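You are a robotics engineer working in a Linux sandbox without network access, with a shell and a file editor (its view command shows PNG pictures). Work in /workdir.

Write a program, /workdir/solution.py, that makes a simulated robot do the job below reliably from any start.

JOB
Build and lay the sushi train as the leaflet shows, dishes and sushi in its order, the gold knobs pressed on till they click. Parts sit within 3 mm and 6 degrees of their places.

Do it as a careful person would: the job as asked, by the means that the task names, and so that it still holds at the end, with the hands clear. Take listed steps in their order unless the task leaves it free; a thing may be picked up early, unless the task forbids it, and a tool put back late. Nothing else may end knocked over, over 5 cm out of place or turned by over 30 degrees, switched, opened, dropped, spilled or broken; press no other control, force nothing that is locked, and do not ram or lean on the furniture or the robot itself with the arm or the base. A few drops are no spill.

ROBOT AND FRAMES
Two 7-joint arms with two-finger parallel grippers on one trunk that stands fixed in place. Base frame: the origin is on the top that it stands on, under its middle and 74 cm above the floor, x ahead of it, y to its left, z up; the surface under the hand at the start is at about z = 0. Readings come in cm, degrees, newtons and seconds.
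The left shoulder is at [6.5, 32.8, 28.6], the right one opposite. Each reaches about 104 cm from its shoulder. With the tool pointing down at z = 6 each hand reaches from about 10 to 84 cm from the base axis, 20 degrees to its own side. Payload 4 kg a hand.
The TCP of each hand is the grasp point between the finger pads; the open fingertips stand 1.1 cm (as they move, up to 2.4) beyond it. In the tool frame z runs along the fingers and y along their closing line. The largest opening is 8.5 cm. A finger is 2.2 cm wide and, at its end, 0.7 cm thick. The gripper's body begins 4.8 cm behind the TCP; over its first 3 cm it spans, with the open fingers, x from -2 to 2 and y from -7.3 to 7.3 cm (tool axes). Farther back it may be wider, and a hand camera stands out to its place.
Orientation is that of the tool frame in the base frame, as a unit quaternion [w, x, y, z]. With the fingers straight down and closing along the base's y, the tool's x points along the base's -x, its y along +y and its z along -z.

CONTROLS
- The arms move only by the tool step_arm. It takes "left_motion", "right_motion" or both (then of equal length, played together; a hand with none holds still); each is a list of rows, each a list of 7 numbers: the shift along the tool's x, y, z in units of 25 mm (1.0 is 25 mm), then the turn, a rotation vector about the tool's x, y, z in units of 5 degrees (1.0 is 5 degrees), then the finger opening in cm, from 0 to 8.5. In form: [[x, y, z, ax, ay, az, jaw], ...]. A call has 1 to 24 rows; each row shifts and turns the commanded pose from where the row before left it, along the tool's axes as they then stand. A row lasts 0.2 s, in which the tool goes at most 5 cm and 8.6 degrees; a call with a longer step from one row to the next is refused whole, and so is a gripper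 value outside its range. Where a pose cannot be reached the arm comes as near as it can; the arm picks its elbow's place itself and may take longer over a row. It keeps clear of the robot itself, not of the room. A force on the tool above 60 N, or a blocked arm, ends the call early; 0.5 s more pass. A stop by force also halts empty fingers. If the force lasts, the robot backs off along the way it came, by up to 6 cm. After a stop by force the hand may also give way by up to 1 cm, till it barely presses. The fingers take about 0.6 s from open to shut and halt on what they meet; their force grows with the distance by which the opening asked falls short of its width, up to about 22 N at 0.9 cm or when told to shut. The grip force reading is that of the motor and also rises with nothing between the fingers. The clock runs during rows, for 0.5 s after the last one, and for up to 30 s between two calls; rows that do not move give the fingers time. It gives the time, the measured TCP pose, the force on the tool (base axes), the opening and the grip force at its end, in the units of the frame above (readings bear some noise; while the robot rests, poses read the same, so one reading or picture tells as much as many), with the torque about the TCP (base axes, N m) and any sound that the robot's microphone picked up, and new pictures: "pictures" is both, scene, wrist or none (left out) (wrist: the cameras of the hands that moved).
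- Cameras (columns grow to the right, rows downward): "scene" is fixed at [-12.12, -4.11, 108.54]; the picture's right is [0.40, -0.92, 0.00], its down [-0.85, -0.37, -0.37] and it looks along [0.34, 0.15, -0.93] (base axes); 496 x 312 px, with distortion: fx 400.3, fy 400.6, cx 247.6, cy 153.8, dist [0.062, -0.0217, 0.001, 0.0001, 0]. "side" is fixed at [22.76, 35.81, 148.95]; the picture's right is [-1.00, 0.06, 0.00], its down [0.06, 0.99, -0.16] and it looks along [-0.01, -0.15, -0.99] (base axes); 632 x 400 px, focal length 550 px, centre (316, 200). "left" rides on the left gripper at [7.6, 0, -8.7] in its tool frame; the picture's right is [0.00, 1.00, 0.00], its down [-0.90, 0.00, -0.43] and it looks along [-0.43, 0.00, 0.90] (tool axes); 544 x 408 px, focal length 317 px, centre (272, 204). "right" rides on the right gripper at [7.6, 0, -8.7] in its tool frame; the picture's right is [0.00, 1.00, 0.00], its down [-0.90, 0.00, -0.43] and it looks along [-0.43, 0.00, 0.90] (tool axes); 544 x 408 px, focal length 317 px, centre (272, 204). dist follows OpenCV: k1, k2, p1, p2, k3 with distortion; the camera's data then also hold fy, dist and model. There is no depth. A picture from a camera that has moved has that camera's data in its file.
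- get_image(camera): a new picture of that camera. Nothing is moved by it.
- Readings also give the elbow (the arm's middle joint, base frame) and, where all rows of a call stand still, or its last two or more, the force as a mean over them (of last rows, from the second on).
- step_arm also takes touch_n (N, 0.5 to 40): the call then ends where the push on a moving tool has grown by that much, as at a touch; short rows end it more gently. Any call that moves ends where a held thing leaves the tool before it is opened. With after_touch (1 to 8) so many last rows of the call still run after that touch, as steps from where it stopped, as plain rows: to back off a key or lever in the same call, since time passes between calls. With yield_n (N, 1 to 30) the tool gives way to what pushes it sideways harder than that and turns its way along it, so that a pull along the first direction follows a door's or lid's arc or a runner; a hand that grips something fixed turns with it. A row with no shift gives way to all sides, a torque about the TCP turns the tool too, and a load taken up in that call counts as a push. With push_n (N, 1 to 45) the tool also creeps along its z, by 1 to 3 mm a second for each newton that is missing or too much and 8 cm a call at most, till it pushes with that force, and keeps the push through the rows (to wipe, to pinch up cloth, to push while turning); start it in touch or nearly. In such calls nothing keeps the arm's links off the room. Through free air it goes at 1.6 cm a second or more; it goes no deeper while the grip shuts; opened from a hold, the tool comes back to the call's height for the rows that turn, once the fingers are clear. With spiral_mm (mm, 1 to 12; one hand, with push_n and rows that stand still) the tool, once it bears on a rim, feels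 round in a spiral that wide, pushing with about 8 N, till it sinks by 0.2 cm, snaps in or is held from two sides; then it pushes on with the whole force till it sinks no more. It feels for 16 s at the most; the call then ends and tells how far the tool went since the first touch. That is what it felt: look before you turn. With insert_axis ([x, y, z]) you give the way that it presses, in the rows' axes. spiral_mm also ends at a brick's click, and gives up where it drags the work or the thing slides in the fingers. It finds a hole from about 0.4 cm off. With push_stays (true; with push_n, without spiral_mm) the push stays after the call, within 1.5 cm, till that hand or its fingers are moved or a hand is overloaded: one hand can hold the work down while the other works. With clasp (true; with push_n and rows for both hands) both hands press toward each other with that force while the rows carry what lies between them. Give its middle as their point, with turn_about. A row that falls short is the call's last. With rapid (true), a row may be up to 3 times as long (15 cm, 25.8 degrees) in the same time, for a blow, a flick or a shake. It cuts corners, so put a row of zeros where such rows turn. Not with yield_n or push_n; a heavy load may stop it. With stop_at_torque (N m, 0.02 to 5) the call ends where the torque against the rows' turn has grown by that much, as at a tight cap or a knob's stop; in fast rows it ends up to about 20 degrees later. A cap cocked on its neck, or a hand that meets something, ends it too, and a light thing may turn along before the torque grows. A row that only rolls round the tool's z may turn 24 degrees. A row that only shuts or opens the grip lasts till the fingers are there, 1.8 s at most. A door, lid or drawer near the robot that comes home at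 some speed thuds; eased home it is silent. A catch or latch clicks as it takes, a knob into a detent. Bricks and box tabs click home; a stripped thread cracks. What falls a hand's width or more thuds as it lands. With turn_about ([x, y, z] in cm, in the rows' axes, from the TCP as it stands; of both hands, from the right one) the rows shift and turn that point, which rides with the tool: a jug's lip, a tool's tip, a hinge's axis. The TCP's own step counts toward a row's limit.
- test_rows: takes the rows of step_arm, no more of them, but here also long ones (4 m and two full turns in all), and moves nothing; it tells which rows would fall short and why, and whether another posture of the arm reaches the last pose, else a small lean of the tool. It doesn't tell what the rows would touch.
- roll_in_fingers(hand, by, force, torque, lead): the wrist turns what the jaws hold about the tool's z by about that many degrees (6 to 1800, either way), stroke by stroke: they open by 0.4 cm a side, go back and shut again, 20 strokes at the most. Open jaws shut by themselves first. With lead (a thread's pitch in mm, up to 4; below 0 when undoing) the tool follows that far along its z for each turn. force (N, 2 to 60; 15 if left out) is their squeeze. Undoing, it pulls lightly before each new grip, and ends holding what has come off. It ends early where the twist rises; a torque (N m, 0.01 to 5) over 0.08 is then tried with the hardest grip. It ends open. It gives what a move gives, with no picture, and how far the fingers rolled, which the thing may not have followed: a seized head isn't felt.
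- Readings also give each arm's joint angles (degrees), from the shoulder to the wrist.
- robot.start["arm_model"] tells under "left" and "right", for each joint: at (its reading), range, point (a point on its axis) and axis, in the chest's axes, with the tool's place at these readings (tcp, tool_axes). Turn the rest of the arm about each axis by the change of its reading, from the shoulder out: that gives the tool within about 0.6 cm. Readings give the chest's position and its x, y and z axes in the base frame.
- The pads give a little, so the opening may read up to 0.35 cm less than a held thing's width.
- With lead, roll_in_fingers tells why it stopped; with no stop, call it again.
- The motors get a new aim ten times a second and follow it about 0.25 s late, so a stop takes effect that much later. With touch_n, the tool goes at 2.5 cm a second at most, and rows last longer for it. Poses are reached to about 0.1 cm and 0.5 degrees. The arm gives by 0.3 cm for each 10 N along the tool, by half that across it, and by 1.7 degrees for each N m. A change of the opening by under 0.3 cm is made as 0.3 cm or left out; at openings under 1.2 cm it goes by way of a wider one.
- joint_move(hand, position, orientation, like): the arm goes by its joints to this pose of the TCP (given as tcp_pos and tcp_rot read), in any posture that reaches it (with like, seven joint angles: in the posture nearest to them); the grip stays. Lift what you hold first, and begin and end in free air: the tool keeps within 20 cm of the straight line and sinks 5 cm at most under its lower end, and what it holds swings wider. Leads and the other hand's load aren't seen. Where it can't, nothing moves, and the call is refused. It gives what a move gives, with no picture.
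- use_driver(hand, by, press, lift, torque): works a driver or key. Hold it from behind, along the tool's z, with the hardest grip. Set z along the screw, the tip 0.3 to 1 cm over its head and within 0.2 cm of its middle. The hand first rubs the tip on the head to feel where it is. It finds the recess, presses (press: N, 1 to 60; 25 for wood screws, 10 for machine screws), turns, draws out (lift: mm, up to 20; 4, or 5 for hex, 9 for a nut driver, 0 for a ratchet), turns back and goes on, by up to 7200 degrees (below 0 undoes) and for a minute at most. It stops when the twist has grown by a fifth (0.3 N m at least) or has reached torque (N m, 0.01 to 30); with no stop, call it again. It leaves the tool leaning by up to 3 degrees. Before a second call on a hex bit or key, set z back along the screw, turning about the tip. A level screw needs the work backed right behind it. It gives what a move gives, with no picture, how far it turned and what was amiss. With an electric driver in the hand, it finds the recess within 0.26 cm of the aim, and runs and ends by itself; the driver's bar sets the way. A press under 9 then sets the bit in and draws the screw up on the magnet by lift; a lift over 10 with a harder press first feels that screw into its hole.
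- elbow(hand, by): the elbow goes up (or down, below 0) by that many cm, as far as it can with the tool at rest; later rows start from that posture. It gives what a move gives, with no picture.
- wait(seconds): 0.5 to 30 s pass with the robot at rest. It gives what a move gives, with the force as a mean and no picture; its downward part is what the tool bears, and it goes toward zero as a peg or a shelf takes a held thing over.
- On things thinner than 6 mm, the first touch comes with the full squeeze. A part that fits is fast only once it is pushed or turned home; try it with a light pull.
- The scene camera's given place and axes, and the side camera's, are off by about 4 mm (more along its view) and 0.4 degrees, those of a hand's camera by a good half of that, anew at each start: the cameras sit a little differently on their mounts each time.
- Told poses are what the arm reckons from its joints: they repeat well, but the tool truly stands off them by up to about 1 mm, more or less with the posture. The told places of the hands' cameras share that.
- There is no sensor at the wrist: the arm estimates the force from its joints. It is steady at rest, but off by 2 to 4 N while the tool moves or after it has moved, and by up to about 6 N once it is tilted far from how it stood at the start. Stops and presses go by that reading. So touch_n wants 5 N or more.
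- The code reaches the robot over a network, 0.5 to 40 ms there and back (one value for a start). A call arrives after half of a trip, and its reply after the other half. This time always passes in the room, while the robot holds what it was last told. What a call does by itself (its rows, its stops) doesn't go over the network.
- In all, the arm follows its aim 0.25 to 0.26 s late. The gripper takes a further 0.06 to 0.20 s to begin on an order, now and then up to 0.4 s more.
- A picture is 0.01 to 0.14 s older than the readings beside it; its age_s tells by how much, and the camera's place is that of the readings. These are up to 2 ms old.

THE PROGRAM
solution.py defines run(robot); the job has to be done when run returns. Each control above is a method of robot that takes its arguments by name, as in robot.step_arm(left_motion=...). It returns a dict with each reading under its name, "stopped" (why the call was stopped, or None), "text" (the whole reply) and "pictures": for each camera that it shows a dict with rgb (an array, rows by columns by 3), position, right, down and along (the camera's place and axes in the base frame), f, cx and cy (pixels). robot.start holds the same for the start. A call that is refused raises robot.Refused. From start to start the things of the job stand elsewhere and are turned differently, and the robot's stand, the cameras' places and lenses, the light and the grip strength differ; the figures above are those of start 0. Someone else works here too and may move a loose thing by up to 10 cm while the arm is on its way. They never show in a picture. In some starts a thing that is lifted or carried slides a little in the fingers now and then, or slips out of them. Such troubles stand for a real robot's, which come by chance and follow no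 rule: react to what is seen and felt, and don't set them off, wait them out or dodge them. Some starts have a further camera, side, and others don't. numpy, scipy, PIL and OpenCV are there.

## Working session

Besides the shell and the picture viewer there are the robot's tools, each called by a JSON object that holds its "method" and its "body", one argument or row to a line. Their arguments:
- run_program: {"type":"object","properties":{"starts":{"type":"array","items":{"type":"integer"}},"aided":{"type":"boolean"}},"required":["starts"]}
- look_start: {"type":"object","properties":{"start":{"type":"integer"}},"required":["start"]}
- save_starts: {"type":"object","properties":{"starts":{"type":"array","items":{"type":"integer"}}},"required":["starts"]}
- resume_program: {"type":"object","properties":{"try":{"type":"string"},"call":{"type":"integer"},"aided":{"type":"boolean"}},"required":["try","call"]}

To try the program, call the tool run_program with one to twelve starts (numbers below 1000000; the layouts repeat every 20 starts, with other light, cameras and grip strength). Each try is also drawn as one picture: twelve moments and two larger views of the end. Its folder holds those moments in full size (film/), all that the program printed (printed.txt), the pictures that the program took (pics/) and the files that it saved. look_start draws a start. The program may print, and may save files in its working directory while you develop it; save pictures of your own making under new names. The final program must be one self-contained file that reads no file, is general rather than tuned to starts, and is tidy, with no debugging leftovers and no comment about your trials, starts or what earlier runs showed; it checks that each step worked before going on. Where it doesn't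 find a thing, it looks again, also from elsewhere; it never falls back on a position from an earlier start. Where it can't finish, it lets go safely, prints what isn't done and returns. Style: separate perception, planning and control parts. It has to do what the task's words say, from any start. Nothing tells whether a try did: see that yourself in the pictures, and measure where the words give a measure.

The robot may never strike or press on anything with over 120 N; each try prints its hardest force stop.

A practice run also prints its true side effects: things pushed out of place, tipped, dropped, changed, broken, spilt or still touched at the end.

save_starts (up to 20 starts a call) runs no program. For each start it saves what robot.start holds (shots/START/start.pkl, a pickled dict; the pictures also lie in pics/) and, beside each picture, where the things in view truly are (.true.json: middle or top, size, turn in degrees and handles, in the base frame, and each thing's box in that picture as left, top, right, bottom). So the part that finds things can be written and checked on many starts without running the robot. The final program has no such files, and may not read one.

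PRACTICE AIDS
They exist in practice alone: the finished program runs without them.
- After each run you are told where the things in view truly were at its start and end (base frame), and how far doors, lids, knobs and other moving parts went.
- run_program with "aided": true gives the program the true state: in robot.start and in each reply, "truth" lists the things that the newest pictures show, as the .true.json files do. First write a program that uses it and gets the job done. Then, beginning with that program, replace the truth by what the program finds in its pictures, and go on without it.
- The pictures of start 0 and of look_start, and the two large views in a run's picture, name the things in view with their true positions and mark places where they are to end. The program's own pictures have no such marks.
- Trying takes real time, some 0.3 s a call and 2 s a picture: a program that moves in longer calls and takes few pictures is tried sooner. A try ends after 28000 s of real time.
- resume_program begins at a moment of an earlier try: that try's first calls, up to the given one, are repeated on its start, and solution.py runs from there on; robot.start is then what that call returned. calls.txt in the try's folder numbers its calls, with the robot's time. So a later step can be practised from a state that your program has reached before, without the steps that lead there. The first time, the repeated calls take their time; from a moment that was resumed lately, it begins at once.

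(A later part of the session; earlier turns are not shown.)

```bash
cd /workdir && wc -l src/* x/* *.py && cat build.sh
```

```text
    20 src/00_head.py
   147 src/10_geometry.py
   138 src/20_robot_model.py
    35 src/30_site_model.py
   173 src/35_part_model.py
   252 src/40_views.py
   111 src/45_paints.py
   222 src/50_finding.py
   115 src/55_eyes.py
   363 src/60_planning.py
    77 src/70_control.py
   331 src/75_skills.py
    80 src/80_job.py
    84 x/common.py
    29 x/e1.py
    29 x/e2.py
    36 x/e3.py
    50 x/e4.py
    21 x/e5.py
    35 x/e6.py
    51 x/log.py
    70 ba.py
    21 data.py
    18 dev.py
    61 fake.py
    50 fing.py
    28 gmm.py
    59 gt.py
    37 lg.py
    36 mock.py
    17 mont.py
  2141 solution.py
     8 t1.py
    15 t2.py
    34 t3.py
    14 t4.py
    10 t5.py
    32 t6.py
    16 t7.py
    13 t8.py
    23 t9.py
  5102 total
#!/bin/bash
cd /workdir; python3 - "$@" <<'P'
import glob,sys
files=sorted(glob.glob('src/[0-9]*.py'))+sys.argv[1:]
open('solution.py','w').write('\n\n\n'.join(open(f).read().strip('\n') for f in files)+'\n')
P
python3 -c "import solution"
```

```bash
cd /workdir && cat src/00_head.py src/10_geometry.py src/20_robot_model.py src/30_site_model.py src/35_part_model.py
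```

```text
"""Build and lay the sushi train as its leaflet shows.

Lengths are in cm and angles in degrees; a pose is a 4 x 4 matrix in the robot's base frame.
The parts of this file: geometry, models, perception, planning, control and the job itself.
"""
from collections import namedtuple
from functools import lru_cache
from itertools import product

import cv2
import numpy as np
from scipy.spatial.transform import Rotation


class Setback(Exception):
    """A step did not work out; it may be tried again after a new look."""


class NoWay(Setback):
    """Nothing can be planned with things standing as they do."""
# ======================================================================================
# Geometry
# ======================================================================================

EX, EY, EZ = np.eye(3)


def unit(vector):
    vector = np.asarray(vector, float)
    return vector / np.maximum(np.linalg.norm(vector, axis=-1, keepdims=True), 1e-12)


def shift(x=0.0, y=0.0, z=0.0):
    """Pose(s) of a pure translation."""
    x, y, z = np.broadcast_arrays(x, y, z)
    pose = np.zeros(x.shape + (4, 4)) + np.eye(4)
    pose[..., :3, 3] = np.stack([x, y, z], -1)
    return pose


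def spin(vector):
    """Pose(s) of a pure rotation by a rotation vector."""
    vector = np.asarray(vector, float)
    pose = np.zeros(vector.shape[:-1] + (4, 4)) + np.eye(4)
    matrices = Rotation.from_rotvec(np.radians(vector.reshape(-1, 3))).as_matrix()
    pose[..., :3, :3] = matrices.reshape(vector.shape[:-1] + (3, 3))
    return pose


def turn(axis, angle):
    """Pose(s) of a rotation about the x, y or z axis."""
    angle = np.radians(angle)
    i, j = {'x': (1, 2), 'y': (2, 0), 'z': (0, 1)}[axis]
    pose = np.zeros(np.shape(angle) + (4, 4)) + np.eye(4)
    pose[..., i, i] = pose[..., j, j] = np.cos(angle)
    pose[..., j, i], pose[..., i, j] = np.sin(angle), -np.sin(angle)
    return pose


def inverse(pose):
    return np.linalg.inv(pose)


def origin(pose):
    return pose[..., :3, 3]


def moved_to(pose, point):
    pose = pose.copy()
    pose[..., :3, 3] = point
    return pose


def raised(pose, height):
    return shift(z=height) @ pose


def apply(pose, points):
    """Points (n x 3, or a single one) carried by the pose(s)."""
    points = np.asarray(points, float)
    if points.ndim == 1:
        return pose[..., :3, :3] @ points + origin(pose)
    return points @ np.swapaxes(pose[..., :3, :3], -1, -2) + origin(pose)[..., None, :]


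def rotation_between(start, end):
    """Rotation vector, in the axes of start, that turns start into end."""
    return np.degrees(Rotation.from_matrix(start[:3, :3].T @ end[:3, :3]).as_rotvec())


def distance(first, second):
    return np.linalg.norm(origin(first) - origin(second), axis=-1)


def tilt_of(pose):
    return np.degrees(np.arccos(np.clip(pose[..., 2, 2], -1, 1)))


def heading_of(vector):
    return np.degrees(np.arctan2(vector[..., 1], vector[..., 0]))


def wrap(angle, period=360.0):
    return (angle + period / 2) % period - period / 2


def circle(radius, height, count=32, centre=(0.0, 0.0)):
    angles = np.arange(count) * 2 * np.pi / count
    return np.stack([centre[0] + radius * np.cos(angles), centre[1] + radius * np.sin(angles),
                     np.full(count, float(height))], 1)


Solid = namedtuple('Solid', 'pose half radius')
Solid.__doc__ = """A box with these half sizes, grown by a radius in its x-y plane."""


def box(pose, half_x, half_y, half_z):
    return Solid(pose, np.array([half_x, half_y, half_z], float), 0.0)


def cylinder(x, y, radius, bottom, top, half_y=0.0):
    """An upright cylinder, or with half_y an oval prism."""
    return Solid(shift(x, y, (bottom + top) / 2), np.array([0, half_y, (top - bottom) / 2]), radius)


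def placed(pose, solids):
    return [solid._replace(pose=pose @ solid.pose) for solid in solids]


def solid_corners(solid):
    """Points whose convex hull is the solid."""
    corners = np.unique(np.array(list(product((-1, 1), repeat=3))) * solid.half, axis=0)
    if solid.radius:
        corners = (corners[:, None] + circle(solid.radius, 0, 24)).reshape(-1, 3)
    return apply(solid.pose, corners)


def ray_entries(solid, eye, rays):
    """At which multiple of each ray from the eye the solid begins; infinite where the ray misses it."""
    normals = np.vstack([circle(1, 0, 24 if solid.radius else 4), EZ, -EZ])
    offsets = np.abs(normals) @ solid.half + solid.radius * (normals[:, 2] == 0)
    normals = normals @ solid.pose[:3, :3].T
    slopes = np.tensordot(normals.astype(np.float32), rays, (1, -1)) + 1e-9
    ranges = (offsets - normals @ (eye - origin(solid.pose))).astype(np.float32)[:, None, None] / slopes
    entries, exits = np.where(slopes < 0, ranges, 0).max(0), np.where(slopes > 0, ranges, np.inf).min(0)
    return np.where(entries < exits, entries, np.inf)


def solid_distance(solid, points):
    """Signed distance of points from the solid."""
    local = np.abs((points - origin(solid.pose)) @ solid.pose[:3, :3]) - solid.half
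    x, y, z = local[..., 0], local[..., 1], local[..., 2]
    side = np.hypot(np.maximum(x, 0), np.maximum(y, 0)) + np.minimum(np.maximum(x, y), 0) - solid.radius
    return np.hypot(np.maximum(side, 0), np.maximum(z, 0)) + np.minimum(np.maximum(side, z), 0)


def clearance(solids, centres, radii=0.0, horizon=6.0):
    """Least gap, up to the horizon, between the solids and each set of spheres (... x n x 3)."""
    gap = np.full(centres.shape[:-2], horizon)
    flat = centres.reshape(-1, 3)
    low, high = flat.min(0), flat.max(0)
    reach = np.max(radii) + horizon
    for solid in solids:
        extent = np.abs(solid.pose[:3, :3]) @ (solid.half + [solid.radius, solid.radius, 0]) + reach
        if (origin(solid.pose) - extent < high).all() and (origin(solid.pose) + extent > low).all():
            gap = np.minimum(gap, (solid_distance(solid, centres) - radii).min(-1))
    return gap
# ======================================================================================
# Models: the robot
# ======================================================================================

HANDS = ('left', 'right')
SIDE = {'left': 1, 'right': -1}
UPPER_ARM, FOREARM, WRIST_TO_TCP, LIMB_RADIUS = 42.08, 31.43, 30.95, 5.0
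JOINT_LOW = np.array([-170, -120, -170, 12, -168, -112, -167])
JOINT_HIGH = np.array([170, 120, 170, 142.5, 168, 112, 167])
DOWN = turn('y', 180)
OPEN = 8.5
PAD_HALF_WIDTH, PAD_LENGTH, PAD_THICKNESS, PAD_CORNER = 1.09, 3.73, 0.65, 0.48
CAMERA_MOUNT = shift(7.56, 0, -8.65) @ turn('y', -25.5) @ turn('z', 90)
TRUNK = [cylinder(0, 0, 6.0, 0, 11), box(shift(-2.5, 0, 10), 10.5, 3.4, 2.5),
         box(shift(-13, 0, 60) @ turn('y', -15), 3.5, 3.5, 52)]
MOUNTS = [cylinder(6, 33, 6.0, 0, 33), cylinder(6, -33, 6.0, 0, 33)]


def other(hand):
    return HANDS[1 - HANDS.index(hand)]


def shoulder(hand):
    return np.array([6.0, 33.0 * SIDE[hand], 28.59])


def fingertip(opening):
    """How far the fingertips stand beyond the TCP."""
    return np.sqrt(5.75 ** 2 - (opening / 2 - 0.55) ** 2) - 3.3


@lru_cache(maxsize=None)
def finger_spheres(opening):
    """Rows of x, y, z and radius that cover the fingers and their links, in the tool frame."""
    tip, inner = fingertip(opening), opening / 2
    rows = [(x, inner + y, tip, 0.0) for x in (-1.1, 0, 1.1) for y in (0, 0.7)]
    rows += [(x, inner + 0.35, tip - z, 0.36) for x in (-0.75, 0, 0.75) for z in (0.37, 1.0, 1.7, 2.4, 3.2)]
    rows += [(0, inner + 0.7, tip - z, 0.65) for z in (1.7, 2.6, 3.5)]
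    rows += [(x, inner + y, tip - z, 0.8) for x in (-1.15, 0, 1.15) for y, z in ((0.8, 4.45), (2.5, 5.1))]
    knuckle = np.array([5.5 + 0.085 * opening, -6.35 - 0.28 * opening])
    rows += [(x, y, z, 1.1) for x in (-0.9, 0.9) for y, z in (knuckle, (knuckle + [inner + 2.5, tip - 5.1]) / 2)]
    rows += [(x, (inner + 2.6) / 2, (tip - 12.2) / 2, 0.7) for x in (-1.3, 0, 1.3)]
    rows = np.array(rows)
    return np.vstack([rows, rows * [1, -1, 1, 1]])


def finger_solids(opening):
    """Boxes round the pads and the links behind them, as far as the hand's camera sees those."""
    tip, inner = fingertip(opening), opening / 2
    return [box(shift(0, s * (inner + y), tip - z), *half) for s in (-1, 1) for y, z, half in (
        (0.35, 1.87, (1.1, 0.36, 1.87)), (0.9, 2.6, (0.75, 0.4, 1.5)), (2.0, 5.3, (1.9, 2.3, 1.6)))]


HAND_BODY = np.array(
    [(x, y, -8.3, 2.0) for x in (-1.3, 1.3) for y in (-2.3, 0, 2.3)]
    + [(0, 0, -11.5, 4.0)] + [(0, 0, z, 4.7) for z in (-16, -20, -24, -28, -31)]
    + [(8.1 + x, y, -9.8 + x * 0.48, 1.55) for x in (-0.9, 0.9) for y in (-1, 1)]
    + [(5.8, 0, -12.2, 1.6)] + [(6, y, -18, 2.6) for y in (-2.3, 0, 2.3)])


def hand_spheres(opening):
    return np.vstack([finger_spheres(round(float(opening), 1)), HAND_BODY])


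def forward_kinematics(hand, joints):
    """Elbow, wrist and tool pose for joint angles (... x 7)."""
    q = np.moveaxis(np.asarray(joints, float), -1, 0)
    s = SIDE[hand]
    elbow = shift(*shoulder(hand)) @ turn('z', -s * q[0]) @ turn('y', q[1]) @ shift(z=UPPER_ARM)
    wrist = elbow @ turn('z', s * q[2]) @ turn('y', q[3]) @ shift(z=FOREARM)
    tool = wrist @ turn('z', s * q[4]) @ turn('y', q[5]) @ turn('z', s * q[6] + 180) @ shift(z=WRIST_TO_TCP)
    return origin(elbow), origin(wrist), tool


def zyz_angles(rotation, sign):
    middle = sign * np.arccos(np.clip(rotation[..., 2, 2], -1, 1))
    first = np.arctan2(sign * rotation[..., 1, 2], sign * rotation[..., 0, 2])
    last = np.arctan2(sign * rotation[..., 2, 1], -sign * rotation[..., 2, 0])
    return np.degrees([first, middle, last])


def inverse_kinematics(hand, tool, swivel):
    """Joint angles for tool pose(s), the elbow swung from its highest place by swivel; NaN if out of reach."""
    s = SIDE[hand]
    span = apply(tool, [0, 0, -WRIST_TO_TCP]) - shoulder(hand)
    length = np.linalg.norm(span, axis=-1, keepdims=True)
    cosine = (length[..., 0] ** 2 - UPPER_ARM ** 2 - FOREARM ** 2) / (2 * UPPER_ARM * FOREARM)
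    bend = np.degrees(np.arccos(np.clip(cosine, -0.999, 0.999)))
    line = span / length
    up = unit(EZ - line[..., 2:] * line)
    along = np.clip((length ** 2 + UPPER_ARM ** 2 - FOREARM ** 2) / (2 * length), -UPPER_ARM + 1, UPPER_ARM - 1e-3)
    angle = np.radians(swivel + 0.01)[..., None]
    elbow = along * line + np.sqrt(UPPER_ARM ** 2 - along ** 2) * (
        np.cos(angle) * up + np.sin(angle) * np.cross(line, up))
    z_axis = unit(elbow)
    y_axis = unit(np.cross(z_axis, span - elbow))
    upper = np.stack([np.cross(y_axis, z_axis), y_axis, z_axis], -1)
    a = zyz_angles(upper, np.where(upper[..., 2, 0] <= 0, 1, -1))
    lower = upper @ turn('y', bend)[..., :3, :3]
    b = zyz_angles(np.swapaxes(lower, -1, -2) @ (tool @ turn('z', 180))[..., :3, :3], 1)
    joints = np.stack(np.broadcast_arrays(-s * a[0], a[1], s * a[2], bend, s * b[0], b[1], s * b[2]), -1)
    joints[((joints < JOINT_LOW) | (joints > JOINT_HIGH)).any(-1)] = np.nan
    return joints


def limb_centres(hand, elbow, wrist):
    """Centres of spheres that cover the upper arm and the forearm."""
    steps = np.array([0.25, 0.45, 0.65, 0.85, 1.0])[:, None]
    elbow, wrist = elbow[..., None, :], wrist[..., None, :]
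    return np.concatenate([shoulder(hand) + steps * (elbow - shoulder(hand)),
                           elbow + steps[:-1] * (wrist - elbow)], -2)


def folding_gap(hand, elbow, tool):
    """The gap between a hand and its own upper arm and mount."""
    spheres = hand_spheres(OPEN)
    spheres = spheres[spheres[:, 3] > 1]
    centres, upper = apply(tool, spheres[:, :3]), (elbow - shoulder(hand))[..., None, :]
    offsets = centres - shoulder(hand)
    along = np.clip((offsets * upper).sum(-1, keepdims=True) / UPPER_ARM ** 2, 0, 1)
    gaps = np.linalg.norm(offsets - along * upper, axis=-1) - LIMB_RADIUS - spheres[:, 3]
    return np.minimum(gaps.min(-1), clearance(MOUNTS, centres, spheres[:, 3], 8.0))


def rod(start, end, radius):
    """A cylinder that holds the capsule between two points."""
    axis = unit(end - start)
    across = unit(np.cross(axis, EX if abs(axis[0]) < 0.9 else EY))
    pose = shift(*(start + end) / 2)
    pose[:3, :3] = np.stack([across, np.cross(axis, across), axis], 1)
    return Solid(pose, np.array([0, 0, np.linalg.norm(end - start) / 2 + radius]), radius)


def arm_solids(hand, joints):
    """Solids round an arm and its hand, the upper arm first."""
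    elbow, wrist, tool = forward_kinematics(hand, joints)
    return [rod(shoulder(hand), elbow, 5.5), rod(elbow, wrist, 5.5), rod(wrist, apply(tool, [0, 0, -12]), 5.0),
            box(tool @ shift(0, 0, -4), 2.2, 7.3, 6.5), box(tool @ shift(6, 0, -14), 4.6, 4.5, 6.5)]
# ======================================================================================
# Models: the work place (in the frame of the green board) and the belt base (in its own)
# ======================================================================================

BOARD_HALF, BOARD_TOP = np.array([15.0, 39.0]), 1.7
SEARCH_HALF = np.array([29.0, 52.0])
BASE_RADIUS, BASE_HALF_LENGTH = 7.4, 7.5
DECK_TOP, BELT_TOP, SEAT_TOP, SOCKET_TOP = 5.7, 6.22, 6.5, 7.5
BELT_RADIUS, POST_Y = 5.2, 7.8
HOLDERS = ((3.0, 28.3), (3.0, 34.5))
PEGS = ((-3.6, 28.3), (-3.6, 34.5), (10.5, 19.8), (10.5, 35.3))
SEATS = ((0.0, 12.7), (-5.2, 6.0), (-5.2, 0.0), (-5.2, -6.0), (0.0, -12.7))
LEAFLET_SIZE, LEAFLET_SLOPE = (29.7, 42.0), 60.0

TABLE = box(shift(0, 0, -5), 100, 150, 5)
BOARD = box(shift(0, 0, BOARD_TOP / 2), *BOARD_HALF, BOARD_TOP / 2)
LABEL = box(shift(-13.5, 31, BOARD_TOP), 1.3, 6.1, 0.01)
WALLS = [box(shift(0, -79, 50), 100, 10, 100), box(shift(52, 0, 50), 10, 150, 100),
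         box(shift(38.2, 0, 111.5), 30, 150, 50)]
BOARD_FITTINGS = ([cylinder(x, y, 1.05, BOARD_TOP, 3.6) for x, y in HOLDERS]
                  + [cylinder(x, y, 0.45, BOARD_TOP, 3.1) for x, y in PEGS]
                  + [box(shift(0, y, 2.7), 2.5, 0.55, 1) for y in (-15.5, 15.5)]
                  + [box(shift(x, 0, 2.7), 0.55, 2.5, 1) for x in (-8, 8)])
BASE_SOLIDS = ([cylinder(0, 0, BASE_RADIUS, BOARD_TOP, DECK_TOP, BASE_HALF_LENGTH)]
               + [box(shift(x, 0, 5.95), 1.65, 11.5, 0.28) for x in (-BELT_RADIUS, BELT_RADIUS)]
               + [box(shift(0, y, 5.95), 4.5, 2.0, 0.28) for y in (-12.4, 12.4)]
               + [cylinder(0, y, 1.0, DECK_TOP, SOCKET_TOP) for y in (-POST_Y, POST_Y)]
               + [cylinder(x, y, 1.6, BELT_TOP, SEAT_TOP) for x, y in SEATS]
               + [cylinder(0, 0, 1.42, DECK_TOP, 6.1)])


def leaflet_solid(foot):
    """The leaflet and its stand, from the pose of the middle of its lower edge."""
    height, width = LEAFLET_SIZE
    return box(foot @ turn('y', -LEAFLET_SLOPE) @ shift(height / 2, 0, -5), height / 2, width / 2, 5)
# ======================================================================================
# Models: the parts. A part's frame lies at its middle, z up, x along its length.
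# ======================================================================================

Skin = namedtuple('Skin', 'points facets surfaces')
Skin.__doc__ = """Points on a part's hull, the outward area vector of each and the number of its surface."""
Grip = namedtuple('Grip', 'frame width azimuths depths')
Grip.__doc__ = """A point between the pads, the turns about its z at which the pads may close along its y,
and how far it may lie behind the fingertips."""
Kind = namedtuple('Kind', 'name height lofts solids grips squeeze period flips rests marks')
Kind.__doc__ = """squeeze: by how much the jaws are asked to fall short of its width; period: the turn about z
that leaves it the same (0: any); flips: either end may be up; rests: the ways in which it can lie;
marks: the place, paint and size of spots by which it is noticed."""

ROUND = circle(1, 0, 24)[:, :2]
OBLONG = np.array([(1, -0.8), (1, 0.8), (0.9, 1), (-0.9, 1), (-1, 0.8), (-1, -0.8), (-0.9, -1), (0.9, -1)])
ALL_ROUND = tuple(range(0, 360, 15))
EMPHASIS = {'cap': 3, 'ink card': 2}
UPRIGHT, ON_SIDE, ON_END, UPSIDE_DOWN = (0, 0, 0), (90, 0, 0), (0, 90, 0), (180, 0, 0)


def loft(section, rows, place=shift()):
    """Rings of a section, from rows of size (or two half sizes), height and the paint up to that ring."""
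    rings = [apply(place, np.c_[section * size, np.full(len(section), height)]) for size, height, _ in rows]
    return tuple((lower, upper, row[2]) for lower, upper, row in zip(rings, rings[1:], rows[1:]))


def upright_solid(radius, height):
    return [cylinder(0, 0, radius, -height / 2, height / 2)]


def tube_loft(outer, inner, half, paint, bore, place=shift()):
    return loft(ROUND, [(0, -half, None), (inner, -half, bore), (outer, -half, paint), (outer, half, paint),
                        (inner, half, paint), (0, half, bore)], place)


def sign_lofts():
    """Both tubes, and the panel as patches: its edges and on either face the card, the word and the fish."""
    def patch(place, left, right, low, high, paint):
        return (*(apply(place, [(left, 0, z), (right, 0, z)]) for z in (low, high)), paint)
    lofts = [band for x in (-POST_Y, POST_Y) for band in tube_loft(0.8, 0.57, 2.3, 'card', 'ink card', shift(x))]
    for half_turn in (0, 180):
        face = turn('z', half_turn) @ shift(0, -0.25)
        lofts += [patch(face, -7, 7, low, high, 'card') for low, high in ((-2.3, -1), (1, 2.3))]
        lofts += [patch(face, left, right, -1, 1, paint) for left, right, paint in (
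            (-7, -6.1, 'card'), (-6.1, 2.1, 'ink card'), (2.1, 3.1, 'card'), (3.1, 5.2, 'red'),
            (5.2, 6.35, 'red card'), (6.35, 7, 'card'))]
        lofts.append(patch(turn('x', half_turn + 90) @ shift(0, -2.3), -7, 7, -0.25, 0.25, 'ink card'))
    return tuple(lofts)


def dish_kind(paint):
    rows = [(0, -0.65, None), (1.08, -0.65, paint), (1.78, -0.05, paint), (1.8, 0.63, paint), (0, 0.63, paint)]
    return Kind('dish', 1.3, loft(ROUND, rows), upright_solid(1.8, 1.3),
                [Grip(shift(z=0.25), 3.57, ALL_ROUND, (0.5, 0.25, 0.9))], 0.6, 0, False, (UPRIGHT, UPSIDE_DOWN),
                [((0, 0, 0), paint, 1.8)])


def nigiri_kind(paint):
    rows = [(0, -0.8, None), ((1.0, 0.56), -0.8, 'rice'), ((1.08, 0.62), 0.32, 'rice'),
            ((1.15, 0.64), 0.32, paint), ((1.15, 0.64), 0.7, paint), ((1.05, 0.55), 0.8, paint), (0, 0.8, paint)]
    return Kind('nigiri', 1.6, loft(OBLONG, rows), [box(shift(), 1.15, 0.65, 0.8)],
                [Grip(shift(z=0.5), 1.26, (0, 180), (0.35, 0.15)), Grip(shift(z=0.5), 2.29, (90, 270), (0.35, 0.15))],
                0.32, 180, False, (UPRIGHT, ON_SIDE, ON_END, UPSIDE_DOWN),
                [((0, 0, 0.5), paint, 0.7), ((0, 0, -0.2), 'rice', 0.8)])


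FLASK = Kind('flask', 3.6,
             loft(ROUND, [(0, -1.8, None), (0.93, -1.8, 'soy'), (0.99, -1.55, 'soy'), (0.99, -0.15, 'soy'),
                          (0.6, 0.92, 'soy'), (0.62, 1.8, 'cap'), (0, 1.8, 'cap')]),
             upright_solid(1.0, 3.6), [Grip(shift(z=-0.4), 1.97, ALL_ROUND, (0.6, 0.3))],
             0.6, 0, False, (UPRIGHT, ON_SIDE, (101, 0, 0)),
             [((0, 0, 1.4), 'cap', 0.7), ((0, 0, -0.5), 'soy', 1.0)])
POST = Kind('post', 10.8,
            loft(ROUND, [(0, -5.4, None), (0.5, -5.4, 'ink'), (0.5, -2.8, 'ink'), (0.5, 5.25, 'wood'),
                         (0.38, 5.4, 'wood'), (0, 5.4, 'wood')]),
            upright_solid(0.5, 10.8), [Grip(shift(z=2.0), 1.0, ALL_ROUND, (1.6, 0.8, 0.3))],
            1.0, 0, False, (UPRIGHT, ON_SIDE), [((0, 0, 5), 'wood', 0.7), ((0, 0, -3.5), 'ink', 0.6)])
SLEEVE = Kind('sleeve', 3.0, tube_loft(0.89, 0.56, 1.5, 'red', 'red ink'), upright_solid(0.9, 3.0),
              [Grip(shift(z=0.7), 1.77, ALL_ROUND, (0.6, 0.3))], 0.6, 0, True, (UPRIGHT, ON_SIDE),
              [((0, 0, 0), 'red', 1.4)])
SIGN = Kind('sign', 4.6, sign_lofts(),
            [box(shift(), 7.0, 0.3, 2.3)] + [cylinder(x, 0, 0.8, -2.3, 2.3) for x in (-POST_Y, POST_Y)],
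            [Grip(shift(z=0.7), 0.49, (0, 180), (1.4,))], 0.49, 180, False, (UPRIGHT, ON_SIDE),
            [((POST_Y, 0, 2.3), 'ink', 0.7), ((4.2, 0, 0), 'red', 1.0)])
KNOB = Kind('knob', 2.2,
            loft(ROUND, [(0, -1.1, None), (0.52, -1.1, 'gold ink'), (0.8, -1.1, 'gold'), (1.0, -0.55, 'gold'),
                         (1.0, 0.2, 'gold'), (0.85, 0.65, 'gold'), (0.55, 0.98, 'gold'), (0, 1.1, 'gold')]),
            upright_solid(1.0, 2.2), [Grip(shift(z=-0.15), 1.99, ALL_ROUND, (0.6, 0.3))],
            1.0, 0, False, (UPRIGHT, ON_SIDE), [((0, 0, 0), 'gold', 1.4)])
ROLL = Kind('roll', 1.5,
            loft(ROUND, [(0, -0.75, None), (0.87, -0.75, 'nori'), (0.87, 0.73, 'nori'), (0.78, 0.73, 'nori rice'),
                         (0.3, 0.73, 'rice'), (0, 0.73, 'rice cucumber')]),
            upright_solid(0.9, 1.5), [Grip(shift(z=0.4), 1.7, ALL_ROUND, (0.35, 0.15))],
            0.27, 0, False, (UPRIGHT, ON_SIDE, UPSIDE_DOWN), [((0, 0, 0.7), 'rice', 1.0), ((0, 0, 0), 'nori', 0.9)])


def skin_of(kind, surfaces, spacing):
    """Points spread evenly over a part, about that far apart; on a large part they are sparser."""
    bands = []
    for lower, upper, paint in kind.lofts:
        if len(lower) > 2:
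            lower, upper = np.vstack([lower, lower[:1]]), np.vstack([upper, upper[:1]])
        facets = np.cross(upper[1:] - lower[:-1], upper[:-1] - lower[1:]) / 2
        bands.append((lower, upper, paint, np.linalg.norm(facets, axis=1)))
    total, pieces = sum(areas.sum() for *_, areas in bands), []
    for lower, upper, paint, areas in bands:
        number = max(int(areas.sum() / spacing ** 2 * min(1, 80 / total)), 5)
        steps = np.arange(number) + 0.5
        around = np.interp(steps / number * areas.sum(), np.r_[0, areas.cumsum()], np.arange(len(areas) + 1))
        k, part, rise = around.astype(int), (around % 1)[:, None], (steps * 0.618034 % 1)[:, None]
        left, right = (lower[k + n] + rise * (upper[k + n] - lower[k + n]) for n in (0, 1))
        upward = (1 - part) * (upper[k] - lower[k]) + part * (upper[k + 1] - lower[k + 1])
        facets = np.cross(right - left, upward)
        facets *= EMPHASIS.get(paint, 1) * areas.sum() / np.linalg.norm(facets, axis=1).sum()
        pieces.append((left + part * (right - left), facets, np.full(number, surfaces.index(paint))))
    points, facets, numbers = map(np.concatenate, zip(*pieces))
    return Skin(np.float32(points), np.float32(facets), np.int32(numbers))


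class Part:
    """One part of the kit and what is known about it."""

    def __init__(self, name, kind, pose=None):
        self.name, self.kind, self.pose = name, kind, pose
        self.inspected = self.done = False
        self.surfaces = sorted({paints for *_, paints in kind.lofts})
        self.paints = ' '.join(sorted(set(' '.join(self.surfaces).split())))
        self.rough, self.fine = (skin_of(kind, self.surfaces, spacing) for spacing in (0.3, 0.1))
        rings = [ring[::1 + len(ring) // 24] for *rings, _ in kind.lofts for ring in rings]
        rods = [np.linspace(low, high, int(np.linalg.norm(high - low) * 1.5) + 2) for lower, upper, _ in kind.lofts
                for low, high in (lower[:2], *zip(lower[::6], upper[::6])) if np.linalg.norm(high - low) > 2]
        self.hull = np.unique(np.vstack(rings + rods).round(2), axis=0)
        self.radius = np.linalg.norm(self.hull, axis=1).max()

    def solids(self):
        return [] if self.pose is None else placed(self.pose, self.kind.solids)


class Scene:
    """Where things are believed to be."""

    def __init__(self):
        self.board = self.base = self.leaflet = None
        self.parts = []

    def room(self):
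        return placed(self.board, WALLS) + [leaflet_solid(self.leaflet)]

    def ground(self):
        return placed(self.board, [TABLE, BOARD])

    def fixtures(self):
        return placed(self.board, BOARD_FITTINGS) + placed(self.base, BASE_SOLIDS)

    def others(self, without=None):
        return [part for part in self.parts if part is not without and part.pose is not None]

    def things(self, without=None):
        return self.fixtures() + [solid for part in self.others(without) for solid in part.solids()]

    def level(self, points, margin=0.0):
        """The height of what a part would rest on at these points; margin shrinks the board and the base."""
        on_board = (np.abs((points - origin(self.board)) @ self.board[:3, :2]) < BOARD_HALF - margin).all(-1)
        local = np.abs((points - origin(self.base)) @ self.base[:3, :2])
        radius = np.hypot(local[..., 0], np.maximum(local[..., 1] - BASE_HALF_LENGTH, 0))
        return np.select([np.abs(radius - BELT_RADIUS) < 1.6 - margin, radius < BASE_RADIUS - margin, on_board],
                         [BELT_TOP, DECK_TOP, BOARD_TOP], 0.0)

    def near_step(self, part, pose):
        """Whether a part in this pose could be leaning on the edge of something."""
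        points = apply(pose, part.hull)
        return np.ptp(self.level((points[:, None] + circle(0.5, 0, 4)).reshape(-1, 3))) > 0
```

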